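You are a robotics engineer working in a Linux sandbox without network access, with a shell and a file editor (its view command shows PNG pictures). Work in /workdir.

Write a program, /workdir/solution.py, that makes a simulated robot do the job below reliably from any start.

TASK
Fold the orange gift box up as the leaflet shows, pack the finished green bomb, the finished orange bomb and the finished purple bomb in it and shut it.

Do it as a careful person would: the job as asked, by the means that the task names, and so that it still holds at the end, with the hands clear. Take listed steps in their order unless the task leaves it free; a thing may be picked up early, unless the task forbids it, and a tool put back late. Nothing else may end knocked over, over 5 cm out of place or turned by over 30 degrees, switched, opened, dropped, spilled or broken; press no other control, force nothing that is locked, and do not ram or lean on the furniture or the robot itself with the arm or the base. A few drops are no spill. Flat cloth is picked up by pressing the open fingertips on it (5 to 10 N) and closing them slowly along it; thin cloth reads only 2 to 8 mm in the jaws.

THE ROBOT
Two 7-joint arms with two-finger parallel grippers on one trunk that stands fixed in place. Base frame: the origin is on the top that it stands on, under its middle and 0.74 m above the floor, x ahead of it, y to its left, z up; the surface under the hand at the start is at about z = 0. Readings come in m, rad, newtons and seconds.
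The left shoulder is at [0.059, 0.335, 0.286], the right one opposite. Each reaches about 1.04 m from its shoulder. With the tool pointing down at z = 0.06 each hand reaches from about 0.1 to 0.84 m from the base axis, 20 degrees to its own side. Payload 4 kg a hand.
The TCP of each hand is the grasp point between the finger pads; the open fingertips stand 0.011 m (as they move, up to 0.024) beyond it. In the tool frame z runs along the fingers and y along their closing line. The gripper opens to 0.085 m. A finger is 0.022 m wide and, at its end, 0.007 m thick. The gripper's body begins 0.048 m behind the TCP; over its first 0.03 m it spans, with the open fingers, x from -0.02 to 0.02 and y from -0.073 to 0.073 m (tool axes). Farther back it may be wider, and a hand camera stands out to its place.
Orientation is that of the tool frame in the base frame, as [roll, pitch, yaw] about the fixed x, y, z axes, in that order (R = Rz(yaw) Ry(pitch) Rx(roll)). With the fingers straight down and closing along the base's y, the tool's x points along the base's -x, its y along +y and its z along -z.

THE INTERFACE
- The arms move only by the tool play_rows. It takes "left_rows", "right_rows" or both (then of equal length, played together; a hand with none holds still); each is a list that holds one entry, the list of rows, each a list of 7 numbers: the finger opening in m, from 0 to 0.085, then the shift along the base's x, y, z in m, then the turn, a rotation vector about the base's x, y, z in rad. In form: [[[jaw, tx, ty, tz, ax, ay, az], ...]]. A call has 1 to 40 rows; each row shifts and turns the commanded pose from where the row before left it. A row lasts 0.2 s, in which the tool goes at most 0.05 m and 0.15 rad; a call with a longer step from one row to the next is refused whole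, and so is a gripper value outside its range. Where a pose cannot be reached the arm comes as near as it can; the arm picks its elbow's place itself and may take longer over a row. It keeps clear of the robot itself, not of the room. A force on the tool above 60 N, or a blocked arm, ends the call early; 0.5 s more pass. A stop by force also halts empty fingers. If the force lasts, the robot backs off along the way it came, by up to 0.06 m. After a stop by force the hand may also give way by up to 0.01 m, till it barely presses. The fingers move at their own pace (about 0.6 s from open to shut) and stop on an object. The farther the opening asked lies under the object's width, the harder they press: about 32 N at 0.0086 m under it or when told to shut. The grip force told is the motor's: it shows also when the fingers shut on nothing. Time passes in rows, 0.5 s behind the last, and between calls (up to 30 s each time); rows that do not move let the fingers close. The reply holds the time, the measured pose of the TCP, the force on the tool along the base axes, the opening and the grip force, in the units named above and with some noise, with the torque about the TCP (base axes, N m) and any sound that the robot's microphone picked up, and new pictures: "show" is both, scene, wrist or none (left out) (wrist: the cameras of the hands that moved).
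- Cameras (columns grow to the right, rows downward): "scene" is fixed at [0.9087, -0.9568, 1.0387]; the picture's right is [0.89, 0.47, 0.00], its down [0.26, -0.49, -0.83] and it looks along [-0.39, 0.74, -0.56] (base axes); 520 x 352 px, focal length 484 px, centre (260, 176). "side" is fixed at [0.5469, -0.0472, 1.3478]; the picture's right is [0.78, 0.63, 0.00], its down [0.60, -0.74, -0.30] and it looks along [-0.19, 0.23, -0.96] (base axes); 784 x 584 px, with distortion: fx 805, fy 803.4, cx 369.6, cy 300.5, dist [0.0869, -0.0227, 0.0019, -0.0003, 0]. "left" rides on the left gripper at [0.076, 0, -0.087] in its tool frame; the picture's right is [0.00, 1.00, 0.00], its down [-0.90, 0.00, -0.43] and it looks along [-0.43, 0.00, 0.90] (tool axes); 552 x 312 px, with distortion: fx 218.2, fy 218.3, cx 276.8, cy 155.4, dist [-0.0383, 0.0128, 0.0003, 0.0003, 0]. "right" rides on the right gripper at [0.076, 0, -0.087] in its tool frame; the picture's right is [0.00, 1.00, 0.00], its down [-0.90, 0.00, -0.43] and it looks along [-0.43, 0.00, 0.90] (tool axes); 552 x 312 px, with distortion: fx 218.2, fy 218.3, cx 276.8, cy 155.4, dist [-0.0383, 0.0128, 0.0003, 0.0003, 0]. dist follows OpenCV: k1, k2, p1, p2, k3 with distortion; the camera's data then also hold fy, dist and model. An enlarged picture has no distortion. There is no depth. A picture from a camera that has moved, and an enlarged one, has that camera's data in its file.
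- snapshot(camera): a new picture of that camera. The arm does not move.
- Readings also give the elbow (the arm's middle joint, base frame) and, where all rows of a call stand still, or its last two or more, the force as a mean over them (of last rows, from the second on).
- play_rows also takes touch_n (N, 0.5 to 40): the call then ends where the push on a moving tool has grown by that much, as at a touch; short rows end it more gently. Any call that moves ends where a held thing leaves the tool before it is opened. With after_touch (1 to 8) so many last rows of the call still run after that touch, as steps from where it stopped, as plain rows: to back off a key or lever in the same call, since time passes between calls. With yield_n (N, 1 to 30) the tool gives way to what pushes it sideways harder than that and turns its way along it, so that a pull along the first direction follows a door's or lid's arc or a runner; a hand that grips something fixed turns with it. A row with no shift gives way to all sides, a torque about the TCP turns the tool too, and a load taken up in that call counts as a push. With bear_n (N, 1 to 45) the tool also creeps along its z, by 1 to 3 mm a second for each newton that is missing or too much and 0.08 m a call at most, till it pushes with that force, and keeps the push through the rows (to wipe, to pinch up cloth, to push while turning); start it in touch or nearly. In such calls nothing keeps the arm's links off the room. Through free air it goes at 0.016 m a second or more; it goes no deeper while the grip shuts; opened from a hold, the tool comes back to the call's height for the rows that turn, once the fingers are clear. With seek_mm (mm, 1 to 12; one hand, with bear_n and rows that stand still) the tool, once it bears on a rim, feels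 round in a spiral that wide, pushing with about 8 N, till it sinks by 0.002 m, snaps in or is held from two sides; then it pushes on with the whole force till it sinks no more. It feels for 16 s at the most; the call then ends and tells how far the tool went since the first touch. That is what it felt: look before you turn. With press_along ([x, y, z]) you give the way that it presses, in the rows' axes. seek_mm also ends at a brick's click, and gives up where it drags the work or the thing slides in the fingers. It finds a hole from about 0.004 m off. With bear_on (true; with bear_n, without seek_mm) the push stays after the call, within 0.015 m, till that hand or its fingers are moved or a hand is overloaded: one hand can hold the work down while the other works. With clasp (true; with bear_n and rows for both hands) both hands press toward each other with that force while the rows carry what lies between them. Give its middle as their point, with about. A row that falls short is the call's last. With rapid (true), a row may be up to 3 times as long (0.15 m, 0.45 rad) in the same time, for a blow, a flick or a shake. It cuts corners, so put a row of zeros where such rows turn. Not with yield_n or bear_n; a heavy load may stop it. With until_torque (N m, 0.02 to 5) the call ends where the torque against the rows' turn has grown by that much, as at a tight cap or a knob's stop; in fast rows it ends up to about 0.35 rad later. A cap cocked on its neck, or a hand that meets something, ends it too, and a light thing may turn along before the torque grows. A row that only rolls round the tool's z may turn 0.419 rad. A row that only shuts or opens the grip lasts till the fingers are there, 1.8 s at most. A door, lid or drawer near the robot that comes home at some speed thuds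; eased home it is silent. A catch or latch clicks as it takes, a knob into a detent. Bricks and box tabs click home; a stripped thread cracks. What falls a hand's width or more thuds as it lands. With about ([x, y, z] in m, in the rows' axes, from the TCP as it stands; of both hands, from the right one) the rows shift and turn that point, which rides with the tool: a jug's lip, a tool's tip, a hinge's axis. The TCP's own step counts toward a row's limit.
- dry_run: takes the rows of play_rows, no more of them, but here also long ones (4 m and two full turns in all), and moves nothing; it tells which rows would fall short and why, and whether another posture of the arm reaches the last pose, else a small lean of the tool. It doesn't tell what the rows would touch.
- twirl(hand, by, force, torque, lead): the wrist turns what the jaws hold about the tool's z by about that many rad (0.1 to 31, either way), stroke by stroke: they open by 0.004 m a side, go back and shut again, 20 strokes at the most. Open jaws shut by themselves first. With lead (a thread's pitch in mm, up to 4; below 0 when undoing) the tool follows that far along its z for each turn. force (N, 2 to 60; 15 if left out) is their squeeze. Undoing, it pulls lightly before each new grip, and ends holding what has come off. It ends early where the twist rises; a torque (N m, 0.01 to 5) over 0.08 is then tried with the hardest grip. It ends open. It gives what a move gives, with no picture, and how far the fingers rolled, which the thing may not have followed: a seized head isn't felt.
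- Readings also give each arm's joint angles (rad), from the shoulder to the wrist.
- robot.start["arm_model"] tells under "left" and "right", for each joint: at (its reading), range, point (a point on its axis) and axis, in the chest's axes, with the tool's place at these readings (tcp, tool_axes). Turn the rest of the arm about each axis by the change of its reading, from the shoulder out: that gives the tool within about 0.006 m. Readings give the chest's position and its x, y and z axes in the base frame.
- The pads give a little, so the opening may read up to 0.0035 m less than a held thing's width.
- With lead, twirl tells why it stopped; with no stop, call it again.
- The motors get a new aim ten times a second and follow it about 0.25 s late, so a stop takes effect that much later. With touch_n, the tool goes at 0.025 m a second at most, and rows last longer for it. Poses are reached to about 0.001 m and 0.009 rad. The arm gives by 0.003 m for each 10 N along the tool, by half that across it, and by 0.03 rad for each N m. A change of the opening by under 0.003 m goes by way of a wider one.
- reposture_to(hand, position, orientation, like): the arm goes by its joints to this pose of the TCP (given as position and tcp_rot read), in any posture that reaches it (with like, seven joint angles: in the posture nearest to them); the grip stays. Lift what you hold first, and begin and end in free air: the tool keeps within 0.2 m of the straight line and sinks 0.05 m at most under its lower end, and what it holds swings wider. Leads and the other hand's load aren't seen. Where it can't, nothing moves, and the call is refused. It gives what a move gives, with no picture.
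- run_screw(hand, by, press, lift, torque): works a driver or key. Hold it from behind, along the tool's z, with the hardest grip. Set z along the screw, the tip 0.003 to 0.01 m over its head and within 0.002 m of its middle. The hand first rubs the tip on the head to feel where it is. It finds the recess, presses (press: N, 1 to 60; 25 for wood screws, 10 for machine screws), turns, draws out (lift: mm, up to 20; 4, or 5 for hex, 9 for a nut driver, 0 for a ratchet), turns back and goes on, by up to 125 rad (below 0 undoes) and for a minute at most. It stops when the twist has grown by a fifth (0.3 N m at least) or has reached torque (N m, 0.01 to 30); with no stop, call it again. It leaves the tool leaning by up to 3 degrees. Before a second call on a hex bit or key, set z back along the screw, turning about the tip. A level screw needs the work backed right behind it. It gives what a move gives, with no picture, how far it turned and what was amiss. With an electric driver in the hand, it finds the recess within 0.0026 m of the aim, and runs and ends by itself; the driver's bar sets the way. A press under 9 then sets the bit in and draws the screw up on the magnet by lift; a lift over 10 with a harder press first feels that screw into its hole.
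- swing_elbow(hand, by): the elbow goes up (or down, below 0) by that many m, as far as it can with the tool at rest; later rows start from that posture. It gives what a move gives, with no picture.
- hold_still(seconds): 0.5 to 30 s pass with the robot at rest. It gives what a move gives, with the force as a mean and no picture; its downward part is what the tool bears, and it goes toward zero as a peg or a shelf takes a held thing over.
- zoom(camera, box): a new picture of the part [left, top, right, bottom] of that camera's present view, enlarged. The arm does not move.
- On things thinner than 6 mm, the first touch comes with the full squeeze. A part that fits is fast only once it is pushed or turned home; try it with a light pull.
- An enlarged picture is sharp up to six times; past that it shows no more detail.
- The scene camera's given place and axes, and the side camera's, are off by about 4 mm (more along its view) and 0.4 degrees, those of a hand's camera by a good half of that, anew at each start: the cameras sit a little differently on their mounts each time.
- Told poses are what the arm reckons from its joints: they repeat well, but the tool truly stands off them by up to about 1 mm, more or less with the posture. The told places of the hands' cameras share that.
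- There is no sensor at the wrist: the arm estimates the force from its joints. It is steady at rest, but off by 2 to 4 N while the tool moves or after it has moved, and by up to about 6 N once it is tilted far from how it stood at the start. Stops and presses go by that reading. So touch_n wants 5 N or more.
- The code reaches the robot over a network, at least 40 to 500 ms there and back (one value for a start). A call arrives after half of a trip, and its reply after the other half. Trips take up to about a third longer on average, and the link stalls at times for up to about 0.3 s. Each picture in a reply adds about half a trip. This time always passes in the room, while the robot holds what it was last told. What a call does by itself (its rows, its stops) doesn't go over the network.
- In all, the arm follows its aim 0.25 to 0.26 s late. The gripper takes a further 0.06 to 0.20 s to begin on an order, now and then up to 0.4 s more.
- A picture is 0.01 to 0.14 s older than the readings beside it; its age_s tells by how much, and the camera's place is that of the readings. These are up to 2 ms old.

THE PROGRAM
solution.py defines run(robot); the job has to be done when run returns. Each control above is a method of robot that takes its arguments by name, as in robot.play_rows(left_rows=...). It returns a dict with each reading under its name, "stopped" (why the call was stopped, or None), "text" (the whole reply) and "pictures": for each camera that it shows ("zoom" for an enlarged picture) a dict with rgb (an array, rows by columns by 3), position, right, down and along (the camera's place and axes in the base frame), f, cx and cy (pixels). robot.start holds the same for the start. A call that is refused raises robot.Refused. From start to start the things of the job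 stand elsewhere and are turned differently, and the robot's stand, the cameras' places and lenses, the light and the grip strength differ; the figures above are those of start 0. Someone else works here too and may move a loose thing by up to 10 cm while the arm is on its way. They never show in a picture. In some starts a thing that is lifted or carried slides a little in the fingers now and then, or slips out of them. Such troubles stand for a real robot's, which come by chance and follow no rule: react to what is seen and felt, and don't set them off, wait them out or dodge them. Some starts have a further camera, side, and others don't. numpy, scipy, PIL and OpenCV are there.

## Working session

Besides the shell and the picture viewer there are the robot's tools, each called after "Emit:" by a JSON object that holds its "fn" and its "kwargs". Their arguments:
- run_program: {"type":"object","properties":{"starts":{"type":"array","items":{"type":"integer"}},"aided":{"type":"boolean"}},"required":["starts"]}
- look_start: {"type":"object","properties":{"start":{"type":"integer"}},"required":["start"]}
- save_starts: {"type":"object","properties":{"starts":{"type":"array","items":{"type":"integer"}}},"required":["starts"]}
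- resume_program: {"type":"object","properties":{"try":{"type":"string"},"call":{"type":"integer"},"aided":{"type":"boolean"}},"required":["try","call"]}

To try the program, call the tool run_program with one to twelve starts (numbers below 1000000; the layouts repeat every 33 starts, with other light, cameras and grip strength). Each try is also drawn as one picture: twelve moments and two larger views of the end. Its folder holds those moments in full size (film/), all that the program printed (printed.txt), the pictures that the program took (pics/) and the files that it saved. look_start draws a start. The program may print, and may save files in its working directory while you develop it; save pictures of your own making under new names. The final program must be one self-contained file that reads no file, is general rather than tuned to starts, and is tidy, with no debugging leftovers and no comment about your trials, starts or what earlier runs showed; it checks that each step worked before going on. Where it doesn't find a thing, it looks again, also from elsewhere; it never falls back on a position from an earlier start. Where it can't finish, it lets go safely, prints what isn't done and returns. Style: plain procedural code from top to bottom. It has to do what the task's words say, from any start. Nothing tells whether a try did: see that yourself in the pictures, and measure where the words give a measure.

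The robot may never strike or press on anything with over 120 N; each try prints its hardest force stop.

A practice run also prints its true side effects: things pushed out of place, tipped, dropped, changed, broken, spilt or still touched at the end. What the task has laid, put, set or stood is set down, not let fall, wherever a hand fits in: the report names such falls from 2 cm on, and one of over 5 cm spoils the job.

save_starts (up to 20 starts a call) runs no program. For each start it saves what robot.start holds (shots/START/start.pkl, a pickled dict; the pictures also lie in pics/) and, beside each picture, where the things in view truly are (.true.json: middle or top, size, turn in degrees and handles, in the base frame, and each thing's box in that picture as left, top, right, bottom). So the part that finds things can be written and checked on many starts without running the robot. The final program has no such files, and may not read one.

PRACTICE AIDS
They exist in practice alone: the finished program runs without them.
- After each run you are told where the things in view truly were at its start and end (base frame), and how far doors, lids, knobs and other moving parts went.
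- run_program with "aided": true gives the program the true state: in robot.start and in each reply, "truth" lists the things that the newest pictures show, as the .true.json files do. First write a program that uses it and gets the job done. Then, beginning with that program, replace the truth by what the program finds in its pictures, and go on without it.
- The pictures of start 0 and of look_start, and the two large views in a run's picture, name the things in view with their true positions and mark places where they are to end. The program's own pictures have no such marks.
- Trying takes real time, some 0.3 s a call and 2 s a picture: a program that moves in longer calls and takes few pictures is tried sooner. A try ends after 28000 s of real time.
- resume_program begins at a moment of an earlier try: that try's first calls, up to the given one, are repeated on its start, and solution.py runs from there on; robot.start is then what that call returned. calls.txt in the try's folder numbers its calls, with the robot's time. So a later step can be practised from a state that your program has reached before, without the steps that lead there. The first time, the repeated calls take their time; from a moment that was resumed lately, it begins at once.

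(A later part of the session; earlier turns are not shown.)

```bash
cd /workdir && grep -n -A45 "grip green" runs/061_start100/log.txt | cut -c1-170 | head -90; grep -h closed runs/061_start1{01,09}/log.txt | cut -c1-80
```

```text
132:grip green right 0 -19  [394 -156 91] BW=86 FW=90 L=-21 LBE=89 LFE=90 LIW=87 LLW=99 LOW=90 LWT=92 RBE=89 RFE=90 RIW=91 RLW=101 ROW=90 RWT=89 TF=52
133-  #99 bomb green 0.69 [278.  144.   37.5] err [ 2.  -4.  -0.5]
134-  #100 bomb green 0.76 [278.  145.   37.5] err [ 2.  -3.  -0.5]
135-closed 0.2 r [305 113 33] F[ 1 1 -2] g52 [394 -156 91] BW=86 FW=90 L=-21 LBE=89 LFE=90 LIW=87 LLW=99 LOW=90 LWT=92 RBE=89 RFE=90 RIW=91 RLW=101 ROW=90 RWT=89 TF=52
136-closed 6.2 r [305 113 33] F[ 0 2 -2] g52 [394 -156 91] BW=86 FW=90 L=-21 LBE=89 LFE=90 LIW=87 LLW=99 LOW=90 LWT=92 RBE=89 RFE=90 RIW=91 RLW=101 ROW=90 RWT=89 TF=52
137-  STOP stopped in row 6 (right hand): the held thing left the tool; the commanded pose is now the measured one 
138-FAILED packing the green bomb: the green bomb was not picked up  [394 -156 91] BW=86 FW=90 L=-21 LBE=89 LFE=90 LIW=87 LLW=99 LOW=90 LWT=92 RBE=89 RFE=90 RIW=91 RLW=10
139-  STOP stopped in row 1 (right hand): the held thing left the tool; the commanded pose is now the measured one 
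140-  #102 look 0.98 t=1066 err[ 0.1 -1.5 -0.3] 
141-== packing the green bomb  [394 -156 91] BW=86 FW=90 L=-21 LBE=89 LFE=90 LIW=87 LLW=99 LOW=90 LWT=92 RBE=89 RFE=90 RIW=91 RLW=101 ROW=90 RWT=89 TF=52
142-  #104 bomb green 0.53 [261.  -11.   25.5] err [-1.  -5.  -2.5]
143-room -3, 24 at [ 380. -251.   68.]  [394 -156 91] BW=86 FW=90 L=-21 LBE=89 LFE=90 LIW=87 LLW=99 LOW=90 LWT=92 RBE=89 RFE=90 RIW=91 RLW=101 ROW=90 RWT=89 TF=52
144-carried to [ 380. -251.   68.] r [ 29 -51 200] F[ 0 2 -1] g30 [385 -240 69] BW=86 FW=90 L=-22 LBE=89 LFE=90 LIW=87 LLW=98 LOW=90 LWT=92 RBE=89 RFE=90 RIW=91 RLW=101 R
145-  #106 look 0.83 t=1102 err[ 0.4 -2.8 -0.5] 
146-  #108 look 0.93 t=1108 err[-0.6 -1.3 -0.4] 
147:grip green right 0 9  [385 -240 69] BW=86 FW=90 L=-22 LBE=89 LFE=90 LIW=87 LLW=98 LOW=90 LWT=92 RBE=89 RFE=90 RIW=91 RLW=101 ROW=90 RWT=89 TF=52
148-  #109 bomb green 0.67 [263.   -7.   25.5] err [ 1.  -1.  -2.5]
149-  #110 bomb green 0.65 [262.   -7.   25.5] err [ 0.  -1.  -2.5]
150-closed 13.7 r [174 200 22] F[-1 1 -0] g58 [385 -240 69] BW=86 FW=90 L=-22 LBE=89 LFE=90 LIW=87 LLW=98 LOW=90 LWT=92 RBE=89 RFE=90 RIW=91 RLW=101 ROW=90 RWT=89 TF=52
151-FAILED packing the green bomb: the green bomb was not picked up  [385 -240 69] BW=86 FW=90 L=-22 LBE=89 LFE=90 LIW=87 LLW=98 LOW=90 LWT=92 RBE=89 RFE=90 RIW=91 RLW=10
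152-  #112 look 0.84 t=1156 err[ 0.3 -2.3 -0.4] 
153-== packing the green bomb  [385 -240 69] BW=86 FW=90 L=-22 LBE=89 LFE=90 LIW=87 LLW=98 LOW=90 LWT=92 RBE=89 RFE=90 RIW=91 RLW=101 ROW=90 RWT=89 TF=52
154-  #114 bomb green 0.59 [259.   -7.   25.5] err [-3.  -3.  -2.5]
155-  #116 look 0.93 t=1169 err[-0.7 -1.2 -0.5] 
156:grip green right 0 -1  [385 -240 69] BW=86 FW=90 L=-22 LBE=89 LFE=90 LIW=87 LLW=98 LOW=90 LWT=92 RBE=89 RFE=90 RIW=91 RLW=101 ROW=90 RWT=89 TF=52
157-  #117 bomb green 0.64 [263.   -4.   25.5] err [ 1.   0.  -2.5]
158-  #118 bomb green 0.67 [260.   -5.   25.5] err [-2.  -1.  -2.5]
159-closed 12.8 r [175 202 23] F[-1 1 -0] g58 [385 -240 69] BW=86 FW=90 L=-22 LBE=89 LFE=90 LIW=87 LLW=98 LOW=90 LWT=92 RBE=89 RFE=90 RIW=91 RLW=101 ROW=90 RWT=89 TF=52
160-FAILED packing the green bomb: the green bomb was not picked up  [385 -240 69] BW=86 FW=90 L=-22 LBE=89 LFE=90 LIW=87 LLW=98 LOW=90 LWT=92 RBE=89 RFE=90 RIW=91 RLW=10
161-  #120 look 0.83 t=1216 err[ 0.6 -2.6 -0.4] 
162-== packing the green bomb  [385 -240 69] BW=86 FW=90 L=-22 LBE=89 LFE=90 LIW=87 LLW=98 LOW=90 LWT=92 RBE=89 RFE=90 RIW=91 RLW=101 ROW=90 RWT=89 TF=52
163-  #122 bomb green 0.57 [258.   -4.   25.5] err [-4.  -3.  -2.5]
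164-  #124 look 0.91 t=1229 err[-0.9 -1.4 -0.4] 
165:grip green right 0 -1  [385 -240 69] BW=86 FW=90 L=-22 LBE=89 LFE=90 LIW=87 LLW=98 LOW=90 LWT=92 RBE=89 RFE=90 RIW=91 RLW=101 ROW=90 RWT=89 TF=52
166-  #125 bomb green 0.65 [262.   -3.   25.5] err [ 0.  -2.  -2.5]
167-  #126 bomb green 0.67 [260.   -3.   25.5] err [-2.  -2.  -2.5]
168-closed 10.9 r [177 203 22] F[ 0 1 -0] g58 [385 -240 69] BW=86 FW=90 L=-22 LBE=89 LFE=90 LIW=87 LLW=98 LOW=90 LWT=92 RBE=89 RFE=90 RIW=91 RLW=101 ROW=90 RWT=89 TF=52
169-FAILED packing the green bomb: the green bomb was not picked up  [385 -240 69] BW=86 FW=90 L=-22 LBE=89 LFE=90 LIW=87 LLW=98 LOW=90 LWT=92 RBE=89 RFE=90 RIW=91 RLW=10
170-  #128 look 0.84 t=1277 err[ 0.3 -2.6 -0.5] 
171-== packing the green bomb  [385 -240 69] BW=86 FW=90 L=-22 LBE=89 LFE=90 LIW=87 LLW=98 LOW=90 LWT=92 RBE=89 RFE=90 RIW=91 RLW=101 ROW=90 RWT=89 TF=52
172-  #130 bomb green 0.58 [261.   -3.   25.5] err [-1.  -3.  -2.5]
173-  #132 look 0.91 t=1290 err[-1.  -1.2 -0.4] 
174:grip green right 0 -1  [385 -240 69] BW=86 FW=90 L=-22 LBE=89 LFE=90 LIW=87 LLW=98 LOW=90 LWT=92 RBE=89 RFE=90 RIW=91 RLW=101 ROW=90 RWT=89 TF=52
175-  #133 bomb green 0.63 [261.   -3.   25.5] err [-1.  -3.  -2.5]
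176-  #134 bomb green 0.67 [260.   -1.   25.5] err [-2.  -1.  -2.5]
177-closed 12.7 r [178 202 23] F[-1 1 -1] g58 [385 -240 69] BW=86 FW=90 L=-22 LBE=89 LFE=90 LIW=87 LLW=98 LOW=90 LWT=92 RBE=89 RFE=90 RIW=91 RLW=101 ROW=90 RWT=89 TF=52
178-FAILED packing the green bomb: the green bomb was not picked up  [385 -240 69] BW=86 FW=90 L=-22 LBE=89 LFE=90 LIW=87 LLW=98 LOW=90 LWT=92 RBE=89 RFE=90 RIW=91 RLW=10
179-  #136 look 0.82 t=1339 err[ 0.5 -2.5 -0.4] 
180-== packing the green bomb  [385 -240 69] BW=86 FW=90 L=-22 LBE=89 LFE=90 LIW=87 LLW=98 LOW=90 LWT=92 RBE=89 RFE=90 RIW=91 RLW=101 ROW=90 RWT=89 TF=52
181-  #138 bomb green 0.58 [259.   -1.   25.5] err [-3.  -3.  -2.5]
182-  #140 look 0.94 t=1354 err[-0.8 -1.4 -0.4] 
183:grip green right 0 -1  [385 -240 69] BW=86 FW=90 L=-22 LBE=89 LFE=90 LIW=87 LLW=98 LOW=90 LWT=92 RBE=89 RFE=90 RIW=91 RLW=101 ROW=90 RWT=89 TF=52
184-  #141 bomb green 0.65 [262.    1.   25.5] err [ 0.  -1.  -2.5]
185-  #142 bomb green 0.67 [260.    0.   25.5] err [-2.  -2.  -2.5]
186-closed 13.3 r [179 204 24] F[-1 -0 -0] g58 [385 -240 69] BW=86 FW=90 L=-22 LBE=89 LFE=90 LIW=87 LLW=98 LOW=90 LWT=92 RBE=89 RFE=90 RIW=91 RLW=101 ROW=90 RWT=89 TF=52
187-FAILED packing the green bomb: the green bomb was not picked up  [385 -240 69] BW=86 FW=90 L=-22 LBE=89 LFE=90 LIW=87 LLW=98 LOW=90 LWT=92 RBE=89 RFE=90 RIW=91 RLW=10
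188-  #144 look 0.84 t=1402 err[ 0.5 -2.3 -0.4] 
189-== packing the green bomb  [385 -240 69] BW=86 FW=90 L=-22 LBE=89 LFE=90 LIW=87 LLW=98 LOW=90 LWT=92 RBE=89 RFE=90 RIW=91 RLW=101 ROW=90 RWT=89 TF=52
190-  #146 bomb green 0.59 [262.    0.   25.5] err [ 0.  -3.  -2.5]
191-  #148 look 0.94 t=1415 err[-0.8 -1.3 -0.4] 
192:grip green right 0 -11  [385 -240 69] BW=86 FW=90 L=-22 LBE=89 LFE=90 LIW=87 LLW=98 LOW=90 LWT=92 RBE=89 RFE=90 RIW=91 RLW=101 ROW=90 RWT=89 TF=52
193-  #149 bomb green 0.60 [263.    1.   25.5] err [ 1.  -2.  -2.5]
194-  #150 bomb green 0.65 [261.    3.   25.5] err [-1.   0.  -2.5]
195-closed 13.6 r [181 203 23] F[-1 2 0] g58 [385 -240 69] BW=86 FW=90 L=-22 LBE=89 LFE=90 LIW=87 LLW=98 LOW=90 LWT=92 RBE=89 RFE=90 RIW=91 RLW=101 ROW=90 RWT=89 TF=52
196-FAILED packing the green bomb: the green bomb was not picked up  [385 -240 69] BW=86 FW=90 L=-22 LBE=89 LFE=90 LIW=87 LLW=98 LOW=90 LWT=92 RBE=89 RFE=90 RIW=91 RLW=10
197-  #152 look 0.84 t=1464 err[ 0.6 -2.2 -0.4] 
198-== packing the green bomb  [385 -240 69] BW=86 FW=90 L=-22 LBE=89 LFE=90 LIW=87 LLW=98 LOW=90 LWT=92 RBE=89 RFE=90 RIW=91 RLW=101 ROW=90 RWT=89 TF=52
199-end  [385 -240 69] BW=86 FW=90 L=-22 LBE=89 LFE=90 LIW=87 LLW=98 LOW=90 LWT=92 RBE=89 RFE=90 RIW=91 RLW=101 ROW=90 RWT=89 TF=52
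200-clock 1481.1 {'green': array([185., 202.,  28.]), 'orange': array([388., 302.,  38.]), 'purple': array([454., 364.,  38.])}
closed 0.1 r [323 260 33] F[1 0 1] g53 [340 -222 75] BW=87 FW=90 L=-26 LBE=89 LF
closed 8.7 r [323 260 33] F[1 0 1] g51 [340 -222 75] BW=87 FW=90 L=-26 LBE=89 LF
closed 0.1 r [364 174 34] F[ 1 -2 -0] g53 [340 -222 75] BW=87 FW=90 L=-26 LBE=89
closed 9.1 r [364 174 33] F[ 1 -1 -0] g51 [340 -222 75] BW=87 FW=90 L=-26 LBE=89
closed 0.0 r [405 98 33] F[ 0 -1 -0] g52 [340 -222 75] BW=87 FW=90 L=-26 LBE=89 
closed 8.7 r [405 98 33] F[-0 -0 -0] g51 [340 -222 75] BW=87 FW=90 L=-26 LBE=89 
closed 0.1 r [456 275 34] F[-0 -0 0] g52 [282 -225 68] BW=88 FW=90 L=-27 LBE=90 
closed 8.9 r [456 276 33] F[-0 0 1] g51 [282 -225 68] BW=88 FW=90 L=-27 LBE=90 L
closed 0.0 r [375 236 34] F[ 0 0 -0] g52 [282 -225 68] BW=88 FW=90 L=-27 LBE=90 
closed 8.8 r [375 236 33] F[ 0 0 -0] g51 [282 -225 68] BW=88 FW=90 L=-27 LBE=90 
closed 0.1 r [295 200 34] F[-0 -0 0] g53 [282 -225 68] BW=88 FW=90 L=-27 LBE=90 
closed 9.8 r [295 200 34] F[-0 0 0] g51 [282 -225 68] BW=88 FW=90 L=-27 LBE=90 L
```

```bash
cd /workdir && grep -h -E "^fell|^up|FAILED|bomb " runs/062_start10{1,3}/log.txt | cut -c1-260 | head -50; cat world.py
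```

```text
up green {'centre': [0.176, 0.159, 0.038], 'size': [0.056, 0.056, 0.052], 'yaw': -68.0, 'tilt': 0, 'foot_top_z': [0.012, 0.064]}
  #12 bomb green 0.74 [177.  159.   37.5] err [ 1.   0.  -0.5]
  #13 bomb green 0.79 [176.  158.   37.5] err [ 0.  -1.  -0.5]
  #15 bomb green 0.30 [141.    0.   25.5] err [ 0.  -4.   1.5]
  #17 bomb green 0.14 [149.   33.   25.5] err [ 8.  29.   1.5]
  #19 bomb green 0.36 [141.    1.   25.5] err [ 0.  -3.   1.5]
fell green {'centre': [0.141, 0.004, 0.024], 'size': [0.056, 0.056, 0.052], 'yaw': -158.0, 'tilt': 110, 'foot_top_z': [-0.012, 0.06]}
  #23 bomb orange 0.76 [265.  174.   37.5] err [ 1.  -3.  -0.5]
  #24 bomb orange 0.83 [266.  175.   37.5] err [ 2.  -2.  -0.5]
  #26 bomb orange 0.44 [271.  176.   37.5] err [-4.  -4.   2.5]
fell orange {'centre': [0.275, 0.18, 0.035], 'size': [0.056, 0.056, 0.052], 'yaw': -68.0, 'tilt': 109, 'foot_top_z': [-0.005, 0.075]}
FAILED stopped in row 9 (left hand): the arm was blocked; the commanded pose is now the measured one
  #29 bomb purple 0.74 [354.  196.   37.5] err [ 0.   0.  -0.5]
  #30 bomb purple 0.76 [356.  196.   37.5] err [ 2.   0.  -0.5]
  #32 bomb purple 0.00 None err 
  #34 bomb purple 0.00 None err 
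  #36 bomb purple 0.00 None err 
  #38 bomb purple 0.00 None err 
FAILED the purple bomb is not to be seen
up green {'centre': [0.239, 0.179, 0.038], 'size': [0.056, 0.056, 0.052], 'yaw': -45.0, 'tilt': 0, 'foot_top_z': [0.012, 0.064]}
  #12 bomb green 0.67 [239.  181.   37.5] err [ 0.   2.  -0.5]
  #13 bomb green 0.74 [240.  181.   37.5] err [ 1.   2.  -0.5]
  #15 bomb green 0.00 None err 
  #17 bomb green 0.00 None err 
  #19 bomb green 0.00 None err 
  #21 bomb green 0.00 None err 
FAILED the green bomb is not to be seen
  #22 bomb orange 0.78 [312.  231.   37.5] err [-1.   0.  -0.5]
  #23 bomb orange 0.77 [311.  230.   37.5] err [-2.  -1.  -0.5]
  #25 bomb orange 0.20 [291.  296.   25.5] err [-10.   13.   -9.5]
  #27 bomb orange 0.02 [-114.  -105.    25.5] err [-415.  -388.    -9.5]
  #29 bomb orange 0.30 [296.  289.   37.5] err [-5.   6.   2.5]
  #31 bomb orange -0.08 [-114.  -104.    25.5] err [-415.  -387.    -9.5]
FAILED the orange bomb is not to be seen
  #32 bomb purple 0.74 [386.  284.   37.5] err [ 0.   2.  -0.5]
  #33 bomb purple 0.76 [387.  282.   37.5] err [ 1.   0.  -0.5]
FAILED a pose is out of reach
"""true layouts for offline planning"""
import json,glob,numpy as np
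def loadG():
    G={}; exec(''.join(open(f).read() for f in sorted(glob.glob('src/[a-y]_*.py'))),G)
    for k in 'dbg dbg_note dbg_stop dbg_view dbg_look log'.split(): G[k]=lambda *a,**k:None
    return G
TAB={int(k):v for k,v in json.load(open('tables.json')).items()}
TAB.update({2:[0,432,-660],23:[0,476,-404],28:[-45,372,-505],29:[-45,372,-505],18:[0,730,-500],30:[0,730,-520]})
def truth(s):
    d={}
    for f in glob.glob(f'shots/{s}/pics/*.true.json'):
        for t in json.load(open(f))['things']: d[t['name']]=t
    return d
def setup(G,s):
    S=G['S']; d=truth(s); X,Y=G['MAP_X'],G['MAP_Y']; cos,sin=G['cos'],G['sin']
    def rect(cx,cy,a,hu,hv): return (abs((X-cx)*cos(a)+(Y-cy)*sin(a))<hu)&(abs(-(X-cx)*sin(a)+(Y-cy)*cos(a))<hv)
    a,e,v0=TAB[s][:3]; a=round(a/45)*45; u,v=e-400,v0+550
    S.table=-G['distance_from'](rect(u*cos(a)-v*sin(a),u*sin(a)+v*cos(a),a,400,550))
    B={c:1000*np.array(d[f'finished {c} bomb']['centre']) for c in('green','orange','purple')}; S.bombs=B; w=B['purple']-B['green']
    S.things=[(np.min([G['disc'](*p[:2],30) for p in B.values()],0),74),(G['distance_from'](rect(*B['orange'][:2],G['angle_of'](*w[:2]),140,60)),13)]
    if s in(18,30): cx,cy,a={18:(571,-46,-104),30:(568,135,-94)}[s]; S.things.append((G['distance_from'](rect(cx,cy,a,215,90)),280))
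    b=d['orange gift box']; S.box=np.array([1000*b['centre'][0],1000*b['centre'][1],b['yaw']])
    for h in G['HANDS']: S.aim[h]=G['ready'](1)
    S.last={h+k:v for h in G['HANDS'] for k,v in(('_position',[0,0,0]),('_tcp_rot',[0,0,0]),('_finger_gap',0))}
```

```bash
cd /workdir && ls runs/061_start101; for d in runs/0{57,60,61,62}_*; do echo -n "$d: "; grep -h closed $d/log.txt | awk '{g=""; for(i=1;i<=NF;i++) if($i ~ /^g[0-9]+$/) g=$i; if ($2>0.5) printf "%s/%s ", $2, g}'; echo; done | grep "/.*/g"; grep -ril "dent" runs/06*/*.txt runs/05*/*.txt | head
```

```text
calls.txt
film
film.png
log.txt
pics
printed.txt
shots.pkl
solution.py
runs/057_start46: 13.0/g52 6.5/g51 13.4/g52 
runs/057_start54: 5.9/g51 3.0/g54 10.8/g54 2.3/g53 6.2/g51 
runs/060_start68: 9.0/g51 8.5/g51 1.8/g53 16.3/g53 
runs/060_start75: 1.4/g51 10.4/g51 1.9/g52 14.2/g52 10.0/g51 
runs/060_start81: 8.5/g51 1.2/g53 9.1/g51 11.7/g52 
runs/060_start93: 3.3/g50 
runs/061_start100: 6.2/g52 13.7/g58 12.8/g58 10.9/g58 12.7/g58 13.3/g58 13.6/g58 
runs/061_start101: 8.7/g51 9.1/g51 8.7/g51 
runs/061_start103: 5.7/g51 5.9/g50 6.3/g56 
runs/061_start109: 8.9/g51 8.8/g51 9.8/g51 
runs/061_start114: 11.2/g52 9.3/g51 6.4/g50 
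runs/061_start117: 8.8/g51 11.6/g51 15.0/g52 
runs/061_start118: 3.0/g54 17.2/g54 8.7/g51 8.1/g51 
runs/061_start122: 12.4/g52 8.1/g50 9.6/g51 
runs/062_start101: 6.6/g51 8.7/g52 4.3/g51 
runs/062_start103: 4.9/g51 6.3/g51 7.4/g52 
runs/062_start106: 13.8/g52 8.6/g51 10.9/g51 
runs/062_start109: 9.8/g52 6.8/g51 
runs/062_start114: 7.3/g50 9.2/g51 0.6/g52 6.9/g50 
runs/062_start122: 10.1/g51 9.0/g51 9.2/g51 
```

```bash
cd /workdir && ls runs | grep -E "^04[4-6]"; grep -h -i -E "clos|grip" runs/04[4-6]*/log.txt | cut -c1-140 | head -40; cat runs/061_start101/printed.txt | head -20; grep -n "0.048\|0.052" runs/061_start101/calls.txt | cut -c1-250 | head
```

```text
044_start7
045_start7
046_start2
The box is folded, packed and shut.
```

```bash
cd /workdir && for d in runs/057_start54 runs/057_start46 runs/060_start93 runs/060_start68 runs/060_start75 runs/061_start103 runs/061_start118; do echo "== $d"; sed -n '/^grip/,$p' $d/log.txt | grep -v look | cut -c1-100 | head -24; done; grep -l -E "slipped|not picked" runs/*/log.txt
```

```text
== runs/057_start54
grip green left 0 -9  [393 73 81] BW=88 FW=90 L=-27 LBE=90 LFE=90 LIW=96 LLW=101 LOW=90 LWT=84 RBE=9
closed 0.3 l [487 284 31] F[ 0 0 -0] g53 [393 73 81] BW=88 FW=90 L=-27 LBE=90 LFE=90 LIW=96 LLW=101 
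closed 5.9 l [487 284 31] F[ 0 0 -0] g51 [393 73 81] BW=88 FW=90 L=-27 LBE=90 LFE=90 LIW=96 LLW=101 
down l [17 -2 21] F[1 2 1] g51 [393 73 81] BW=88 FW=90 L=-27 LBE=90 LFE=90 LIW=96 LLW=101 LOW=90 LWT
== packing the green bomb  [393 73 81] BW=88 FW=90 L=-27 LBE=90 LFE=90 LIW=96 LLW=101 LOW=90 LWT=84 
room 30, 0 at [393.  73.  81.]  [393 73 81] BW=88 FW=90 L=-27 LBE=90 LFE=90 LIW=96 LLW=101 LOW=90 LW
grip orange left 0 -9  [393 73 81] BW=88 FW=90 L=-27 LBE=90 LFE=90 LIW=96 LLW=101 LOW=90 LWT=84 RBE=
closed 3.0 l [444 204 30] F[1 0 3] g54 [393 73 81] BW=88 FW=90 L=-27 LBE=90 LFE=90 LIW=96 LLW=101 LO
closed 10.8 l [444 204 30] F[1 0 3] g54 [393 73 81] BW=88 FW=90 L=-27 LBE=90 LFE=90 LIW=96 LLW=101 L
down l [-14 -2 21] F[2 2 3] g54 [393 73 81] BW=88 FW=90 L=-27 LBE=90 LFE=90 LIW=96 LLW=101 LOW=90 LW
== packing the orange bomb  [393 74 81] BW=88 FW=90 L=-27 LBE=90 LFE=90 LIW=96 LLW=101 LOW=90 LWT=84
room 30, 0 at [393.  73.  81.]  [393 74 81] BW=88 FW=90 L=-27 LBE=90 LFE=90 LIW=96 LLW=101 LOW=90 LW
grip purple left 0 -9  [393 74 81] BW=88 FW=90 L=-27 LBE=90 LFE=90 LIW=96 LLW=101 LOW=90 LWT=84 RBE=
closed 2.3 l [401 126 30] F[-1 0 6] g53 [393 74 81] BW=88 FW=90 L=-27 LBE=90 LFE=90 LIW=96 LLW=101 L
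closed 6.2 l [401 126 30] F[-1 0 8] g51 [393 74 81] BW=88 FW=90 L=-27 LBE=90 LFE=90 LIW=96 LLW=101 L
down l [ 1 -0 21] F[2 2 8] g51 [393 74 81] BW=88 FW=90 L=-27 LBE=90 LFE=90 LIW=96 LLW=101 LOW=90 LWT
== packing the purple bomb  [393 74 81] BW=88 FW=90 L=-27 LBE=90 LFE=90 LIW=96 LLW=101 LOW=90 LWT=84
room 30, 0 at [393.  74.  81.]  [393 74 81] BW=88 FW=90 L=-27 LBE=90 LFE=90 LIW=96 LLW=101 LOW=90 LW
upright r [ 49 0 163] F[0 0 3] g0 [393 74 81] BW=90 FW=90 L=4 LBE=90 LFE=90 LIW=96 LLW=101 LOW=90 LW
low r [ 49 -47 69] F[-2 -3 3] g0 [388 74 81] BW=90 FW=90 L=64 LBE=90 LFE=90 LIW=96 LLW=101 LOW=90 LW
== tucking the flap in  [389 74 80] BW=90 FW=83 L=35 LBE=90 LFE=90 LIW=96 LLW=101 LOW=90 LWT=84 RBE=
room 30, 0 at [389.  74.  80.]  [389 74 80] BW=90 FW=83 L=35 LBE=90 LFE=90 LIW=96 LLW=101 LOW=90 LWT
upright r [ 51 -52 140] F[-0 2 -1] g0 [389 74 80] BW=90 FW=83 L=38 LBE=90 LFE=90 LIW=96 LLW=101 LOW=
low r [ 51 -46 69] F[-1 -6 5] g0 [384 74 80] BW=88 FW=83 L=73 LBE=90 LFE=90 LIW=96 LLW=100 LOW=90 LW
== runs/057_start46
grip green left 10 9  [346 -140 99] BW=86 FW=90 L=-24 LBE=90 LFE=90 LIW=95 LLW=101 LOW=90 LWT=84 RBE
closed 0.0 l [520 -28 35] F[ 0 -1 0] g53 [346 -140 99] BW=86 FW=90 L=-24 LBE=90 LFE=90 LIW=95 LLW=10
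closed 13.0 l [520 -28 35] F[-0 -1 -0] g52 [346 -140 99] BW=86 FW=90 L=-24 LBE=90 LFE=90 LIW=95 LLW=
down l [12 -6 26] F[-1 -1 2] g52 [346 -140 99] BW=86 FW=90 L=-24 LBE=90 LFE=90 LIW=95 LLW=101 LOW=90
== packing the green bomb  [346 -140 99] BW=86 FW=90 L=-24 LBE=90 LFE=90 LIW=95 LLW=101 LOW=90 LWT=8
room 32, 0 at [ 346. -140.   99.]  [346 -140 99] BW=86 FW=90 L=-24 LBE=90 LFE=90 LIW=95 LLW=101 LOW=
grip orange left 10 9  [346 -140 99] BW=86 FW=90 L=-24 LBE=90 LFE=90 LIW=95 LLW=101 LOW=90 LWT=84 RB
closed 0.1 l [443 -36 35] F[-1 0 0] g52 [346 -140 99] BW=86 FW=90 L=-24 LBE=90 LFE=90 LIW=95 LLW=101
closed 6.5 l [443 -36 34] F[-2 -0 1] g51 [346 -140 99] BW=86 FW=90 L=-24 LBE=90 LFE=90 LIW=95 LLW=10
down l [-18 -5 26] F[1 0 1] g51 [346 -140 99] BW=86 FW=90 L=-24 LBE=90 LFE=90 LIW=95 LLW=101 LOW=90 
== packing the orange bomb  [346 -139 99] BW=86 FW=90 L=-24 LBE=90 LFE=90 LIW=95 LLW=101 LOW=90 LWT=
room 32, 0 at [ 346. -140.   99.]  [346 -139 99] BW=86 FW=90 L=-24 LBE=90 LFE=90 LIW=95 LLW=101 LOW=
grip purple right 0 9  [346 -139 99] BW=86 FW=90 L=-24 LBE=90 LFE=90 LIW=95 LLW=101 LOW=90 LWT=84 RB
closed 0.0 r [371 -21 34] F[ 1 1 -0] g52 [346 -139 99] BW=86 FW=90 L=-24 LBE=90 LFE=90 LIW=95 LLW=10
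closed 13.4 r [371 -21 34] F[1 1 0] g52 [346 -139 99] BW=86 FW=90 L=-24 LBE=90 LFE=90 LIW=95 LLW=101
down r [ 4 -4 25] F[ 0 -1 -3] g52 [346 -139 99] BW=86 FW=90 L=-24 LBE=90 LFE=90 LIW=95 LLW=101 LOW=9
== packing the purple bomb  [346 -138 99] BW=86 FW=90 L=-24 LBE=90 LFE=90 LIW=95 LLW=101 LOW=90 LWT=
room 32, 0 at [ 346. -139.   99.]  [346 -138 99] BW=86 FW=90 L=-24 LBE=90 LFE=90 LIW=95 LLW=101 LOW=
upright l [-51 -6 167] F[-2 0 2] g0 [346 -138 99] BW=89 FW=90 LBE=90 LFE=90 LIW=95 LLW=101 LOW=90 LW
low l [-50 -52 72] F[ 0 -3 3] g0 [346 -138 99] BW=90 FW=90 L=61 LBE=90 LFE=90 LIW=95 LLW=101 LOW=90 
== tucking the flap in  [347 -138 100] BW=90 FW=88 L=34 LBE=90 LFE=90 LIW=95 LLW=101 LOW=90 LWT=84 R
room 35, 0 at [ 347. -138.  100.]  [347 -138 100] BW=90 FW=88 L=34 LBE=90 LFE=90 LIW=95 LLW=101 LOW=
upright l [-53 -57 146] F[-1 -1 0] g0 [347 -138 100] BW=90 FW=88 L=34 LBE=90 LFE=90 LIW=95 LLW=101 L
low l [-53 -53 74] F[-1 -6 4] g0 [345 -138 101] BW=90 FW=88 L=74 LBE=90 LFE=89 LIW=95 LLW=100 LOW=90
== runs/060_start93
grip green right 0 -52  [396 -66 98] BW=87 FW=90 L=-25 LBE=89 LFE=90 LIW=88 LLW=100 LOW=90 LWT=92 RB
  #88 bomb green 0.67 [ 50.  184.   37.5] err [ 0.  -2.  -0.5]
  #89 bomb green 0.65 [ 49.  184.   37.5] err [-1.  -2.  -0.5]
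closed 0.0 r [296 308 33] F[ 2 1 -1] g52 [396 -66 98] BW=87 FW=90 L=-25 LBE=89 LFE=90 LIW=88 LLW=100
closed 3.3 r [296 308 33] F[ 2 1 -1] g50 [396 -66 98] BW=87 FW=90 L=-25 LBE=89 LFE=90 LIW=88 LLW=100
  SOUND heard: thud, thud
FAILED packing the green bomb: the box is not as expected  [2423 -248 52 t73] BW=87 FW=90 L=-25 LBE=
end  [2423 -248 52 t73] BW=87 FW=90 L=-25 LBE=89 LFE=90 LIW=88 LLW=100 LOW=90 LWT=92 RBE=89 RFE=90 R
clock 1036.7 {'green': array([-1119.,  2139.,    38.]), 'orange': array([-1069.,  2062.,    38.]), '
== runs/060_start68
grip green right 0 5  [359 -125 95] BW=88 FW=90 L=-25 LBE=90 LFE=90 LIW=87 LLW=101 LOW=90 LWT=92 RBE
  #94 bomb green 0.65 [178.  160.   37.5] err [ 2.   1.  -0.5]
  #95 bomb green 0.74 [178.  160.   37.5] err [ 2.   1.  -0.5]
closed 0.1 r [298 156 31] F[1 1 2] g52 [361 -125 95] BW=88 FW=90 L=-26 LBE=89 LFE=90 LIW=87 LLW=101 
closed 9.0 r [298 156 31] F[1 1 1] g51 [361 -125 95] BW=88 FW=90 L=-26 LBE=89 LFE=90 LIW=87 LLW=101 
down r [13 -3 24] F[-0 0 2] g50 [361 -125 95] BW=88 FW=90 L=-26 LBE=89 LFE=90 LIW=87 LLW=101 LOW=90 
  #98 bomb green 0.39 [360.  -73.   25.5] err [ 3.  -3.  -3.5]
== packing the green bomb  [361 -125 95] BW=88 FW=90 L=-26 LBE=89 LFE=90 LIW=87 LLW=101 LOW=90 LWT=9
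room 13, 0 at [ 361.5 -125.8   95. ]  [361 -125 95] BW=88 FW=90 L=-26 LBE=89 LFE=90 LIW=87 LLW=101 L
grip orange right 0 5  [361 -125 95] BW=88 FW=90 L=-26 LBE=89 LFE=90 LIW=87 LLW=101 LOW=90 LWT=92 RB
  #101 bomb orange 0.74 [269.  176.   37.5] err [ 5.  -1.  -0.5]
  #102 bomb orange 0.82 [254.  171.   37.5] err [31.  10.  -0.5]
  #103 bomb orange 0.79 [199.  152.   37.5] err [ 3.   2.  -0.5]
  #104 bomb orange 0.78 [199.  150.   37.5] err [ 3.   0.  -0.5]
closed 0.0 r [287 137 31] F[ 1 2 -0] g52 [361 -125 95] BW=88 FW=90 L=-26 LBE=89 LFE=90 LIW=87 LLW=10
closed 8.5 r [287 137 31] F[ 1 2 -0] g51 [361 -125 95] BW=88 FW=90 L=-26 LBE=89 LFE=90 LIW=87 LLW=10
down r [-16 -3 23] F[ 1 1 -0] g51 [361 -125 95] BW=88 FW=90 L=-26 LBE=89 LFE=90 LIW=87 LLW=101 LOW=9
  #107 bomb orange -0.08 [-162.  -197.    25.5] err [-524.   -11.    -3.5]
== packing the orange bomb  [361 -124 95] BW=88 FW=90 L=-26 LBE=89 LFE=90 LIW=87 LLW=101 LOW=90 LWT=
room 14, 0 at [ 361.4 -124.4   95.1]  [361 -124 95] BW=88 FW=90 L=-26 LBE=89 LFE=90 LIW=87 LLW=101 L
grip purple left 0 5  [361 -124 95] BW=88 FW=90 L=-26 LBE=89 LFE=90 LIW=87 LLW=101 LOW=90 LWT=92 RBE
  #110 bomb purple 0.69 [354.  196.   37.5] err [ 2.   0.  -0.5]
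  #111 bomb purple 0.79 [354.  196.   37.5] err [ 2.   0.  -0.5]
closed 1.8 l [321 -20 29] F[-1 1 2] g53 [361 -124 95] BW=88 FW=90 L=-26 LBE=89 LFE=90 LIW=87 LLW=101
== runs/060_start75
grip green left 0 8  [393 -66 98] BW=85 FW=90 L=-23 LBE=90 LFE=90 LIW=87 LLW=101 LOW=90 LWT=92 RBE=8
  #89 bomb green 0.72 [400.  232.   37.5] err [ 1.   2.  -0.5]
  #90 bomb green 0.74 [400.  230.   37.5] err [ 1.   0.  -0.5]
closed 1.4 l [297 -47 31] F[4 3 5] g51 [393 -66 98] BW=85 FW=90 L=-23 LBE=90 LFE=90 LIW=87 LLW=101 L
closed 10.4 l [297 -47 31] F[3 1 6] g51 [393 -66 98] BW=85 FW=90 L=-23 LBE=90 LFE=90 LIW=87 LLW=101 
down l [19 -3 21] F[3 4 2] g51 [393 -66 98] BW=85 FW=90 L=-23 LBE=90 LFE=90 LIW=87 LLW=101 LOW=90 LW
  #93 bomb green 0.41 [393.   -1.   25.5] err [ 2.   0.  -3.5]
== packing the green bomb  [393 -66 98] BW=85 FW=90 L=-23 LBE=89 LFE=90 LIW=87 LLW=101 LOW=90 LWT=92
room 26, 0 at [393.4 -65.8  97.8]  [393 -66 98] BW=85 FW=90 L=-23 LBE=89 LFE=90 LIW=87 LLW=101 LOW=9
grip orange left 0 8  [393 -66 98] BW=85 FW=90 L=-23 LBE=89 LFE=90 LIW=87 LLW=101 LOW=90 LWT=92 RBE=
  #96 bomb orange 0.79 [318.  203.   37.5] err [ 5.  -1.  -0.5]
  #97 bomb orange 0.77 [315.  204.   37.5] err [ 2.   0.  -0.5]
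closed 1.9 l [284 42 31] F[4 2 6] g52 [393 -66 98] BW=85 FW=90 L=-23 LBE=89 LFE=90 LIW=87 LLW=101 LO
closed 14.2 l [284 42 31] F[2 1 5] g52 [393 -66 98] BW=85 FW=90 L=-23 LBE=89 LFE=90 LIW=87 LLW=101 L
down l [-10 -2 22] F[2 2 1] g52 [393 -66 98] BW=85 FW=90 L=-23 LBE=89 LFE=90 LIW=87 LLW=101 LOW=90 L
  #100 bomb orange -0.03 [-98.   63.   25.5] err [-497.   185.    -3.5]
== packing the orange bomb  [393 -64 98] BW=85 FW=90 L=-23 LBE=89 LFE=90 LIW=87 LLW=101 LOW=90 LWT=9
room 26, 0 at [393.6 -66.1  97.7]  [393 -64 98] BW=85 FW=90 L=-23 LBE=89 LFE=90 LIW=87 LLW=101 LOW=9
grip purple right 0 8  [393 -64 98] BW=85 FW=90 L=-23 LBE=89 LFE=90 LIW=87 LLW=101 LOW=90 LWT=92 RBE
  #103 bomb purple 0.72 [229.  175.   37.5] err [ 2.  -2.  -0.5]
  #104 bomb purple 0.74 [229.  175.   37.5] err [ 2.  -2.  -0.5]
closed 0.0 r [262 132 32] F[ 0 -0 -1] g53 [393 -64 98] BW=85 FW=90 L=-28 LBE=89 LFE=90 LIW=87 LLW=10
closed 10.0 r [262 132 32] F[ 0 -1 -1] g51 [393 -64 98] BW=85 FW=90 L=-28 LBE=89 LFE=90 LIW=87 LLW=1
down r [ 1 -0 22] F[-1 -1 0] g51 [393 -64 98] BW=85 FW=90 L=-28 LBE=89 LFE=90 LIW=87 LLW=101 LOW=90 
== runs/061_start103
grip green right 0 0  [389 -158 90] BW=86 FW=90 L=-24 LBE=89 LFE=90 LIW=88 LLW=100 LOW=90 LWT=92 RBE
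  #93 bomb green 0.67 [241.  180.   37.5] err [ 2.   1.  -0.5]
  #94 bomb green 0.69 [239.  182.   37.5] err [ 0.   3.  -0.5]
closed 0.1 r [341 149 33] F[-1 -1 0] g52 [389 -158 90] BW=86 FW=90 L=-24 LBE=89 LFE=90 LIW=88 LLW=10
closed 5.7 r [341 149 32] F[-0 -1 0] g51 [389 -158 90] BW=86 FW=90 L=-24 LBE=89 LFE=90 LIW=88 LLW=10
down r [15 -3 24] F[-0 -0 3] g51 [389 -158 90] BW=86 FW=90 L=-24 LBE=89 LFE=90 LIW=88 LLW=100 LOW=90
  #97 bomb green 0.41 [386.  -98.   25.5] err [-6.   0.  -3.5]
== packing the green bomb  [389 -158 90] BW=86 FW=90 L=-24 LBE=89 LFE=90 LIW=88 LLW=100 LOW=90 LWT=9
grip orange right 10 -180  [389 -158 90] BW=86 FW=90 L=-24 LBE=89 LFE=90 LIW=88 LLW=100 LOW=90 LWT=9
  #100 bomb orange 0.78 [312.  230.   37.5] err [-1.  -1.  -0.5]
  #101 bomb orange 0.77 [310.  230.   37.5] err [-3.  -1.  -0.5]
closed 0.3 r [387 76 33] F[-1 -1 -0] g52 [389 -158 90] BW=86 FW=90 L=-24 LBE=89 LFE=90 LIW=88 LLW=10
closed 5.9 r [387 76 33] F[-1 -2 -0] g50 [389 -158 90] BW=86 FW=90 L=-24 LBE=89 LFE=90 LIW=88 LLW=10
down r [-17 -2 25] F[ 0 -1 2] g50 [389 -158 90] BW=86 FW=90 L=-24 LBE=89 LFE=90 LIW=88 LLW=100 LOW=9
  #104 bomb orange 0.02 [-121.  -176.    25.5] err [-509.    42.    -3.5]
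== packing the orange bomb  [389 -158 90] BW=86 FW=90 L=-24 LBE=89 LFE=90 LIW=88 LLW=100 LOW=90 LWT=
grip purple left 0 0  [389 -158 90] BW=86 FW=90 L=-24 LBE=89 LFE=90 LIW=88 LLW=100 LOW=90 LWT=92 RBE
  #107 bomb purple 0.65 [387.  285.   37.5] err [ 1.   3.  -0.5]
  #108 bomb purple 0.72 [388.  284.   37.5] err [ 2.   2.  -0.5]
closed 6.3 l [443 0 27] F[-0 1 2] g56 [389 -158 90] BW=86 FW=90 L=-24 LBE=89 LFE=90 LIW=88 LLW=100 L
down l [ 2 -1 18] F[-1 1 5] g56 [389 -158 90] BW=86 FW=90 L=-24 LBE=89 LFE=90 LIW=88 LLW=100 LOW=90 
  #111 bomb purple 0.65 [ 391.  -156.    25.5] err [ 0.   0.  -3.5]
== packing the purple bomb  [389 -158 90] BW=86 FW=90 L=-24 LBE=89 LFE=90 LIW=88 LLW=100 LOW=90 LWT=
upright l [-48 0 161] F[-2 -0 6] g0 [389 -158 90] BW=90 FW=90 L=6 LBE=90 LFE=90 LIW=88 LLW=100 LOW=9
== runs/061_start118
grip green left 0 -30  [392 -158 90] BW=88 FW=90 L=-27 LBE=89 LFE=90 LIW=87 LLW=101 LOW=90 LWT=92 RB
  #112 bomb green 0.62 [336.  307.   37.5] err [ 0.  -1.  -0.5]
  #113 bomb green 0.69 [336.  306.   37.5] err [ 0.  -2.  -0.5]
closed 3.0 l [465 52 29] F[-0 -0 1] g54 [392 -158 90] BW=88 FW=90 L=-27 LBE=89 LFE=90 LIW=87 LLW=101
closed 17.2 l [465 52 29] F[ 1 -0 1] g54 [392 -158 90] BW=88 FW=90 L=-27 LBE=89 LFE=90 LIW=87 LLW=10
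down l [16 -1 20] F[1 1 0] g54 [392 -158 90] BW=88 FW=90 L=-27 LBE=89 LFE=90 LIW=87 LLW=101 LOW=90 L
  #116 bomb green 0.42 [396.  -93.   25.5] err [ 1.   3.  -3.5]
== packing the green bomb  [392 -158 90] BW=88 FW=90 L=-27 LBE=89 LFE=90 LIW=87 LLW=101 LOW=90 LWT=9
grip orange right 10 -60  [392 -158 90] BW=88 FW=90 L=-27 LBE=89 LFE=90 LIW=87 LLW=101 LOW=90 LWT=92
  #119 bomb orange 0.73 [354.  216.   37.5] err [ 0.  -4.  -0.5]
  #120 bomb orange 0.81 [355.  216.   37.5] err [ 1.  -4.  -0.5]
closed 0.1 r [375 35 32] F[-0 0 -1] g52 [392 -158 90] BW=88 FW=90 L=-27 LBE=89 LFE=90 LIW=87 LLW=101
closed 8.7 r [375 35 33] F[ 0 1 -1] g51 [392 -158 90] BW=88 FW=90 L=-27 LBE=89 LFE=90 LIW=87 LLW=101
down r [-15 -1 24] F[-0 -0 -2] g51 [392 -158 90] BW=88 FW=90 L=-27 LBE=89 LFE=90 LIW=87 LLW=101 LOW=
  #123 bomb orange 0.04 [ 145.  -724.    25.5] err [-246.  -506.    -3.5]
== packing the orange bomb  [392 -158 90] BW=88 FW=90 L=-27 LBE=89 LFE=90 LIW=87 LLW=101 LOW=90 LWT=
grip purple right 0 1  [392 -158 90] BW=88 FW=90 L=-27 LBE=89 LFE=90 LIW=87 LLW=101 LOW=90 LWT=92 RB
  #126 bomb purple 0.65 [372.  133.   37.5] err [ 1.   1.  -0.5]
  #127 bomb purple 0.67 [372.  133.   37.5] err [ 1.   1.  -0.5]
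closed 0.2 r [291 19 32] F[-3 -0 -0] g53 [392 -158 90] BW=88 FW=90 L=-27 LBE=89 LFE=90 LIW=87 LLW=10
closed 8.1 r [291 19 32] F[-3 -0 0] g51 [392 -158 90] BW=88 FW=90 L=-27 LBE=89 LFE=90 LIW=87 LLW=101
down r [ 0 -1 23] F[-1 -1 -0] g51 [392 -158 90] BW=88 FW=90 L=-27 LBE=89 LFE=90 LIW=87 LLW=101 LOW=9
  #130 bomb purple 0.66 [ 392.  -159.    25.5] err [-1.  -1.  -3.5]
== packing the purple bomb  [392 -158 90] BW=88 FW=90 L=-27 LBE=89 LFE=90 LIW=87 LLW=101 LOW=90 LWT=
runs/061_start100/log.txt
runs/062_start114/log.txt
```

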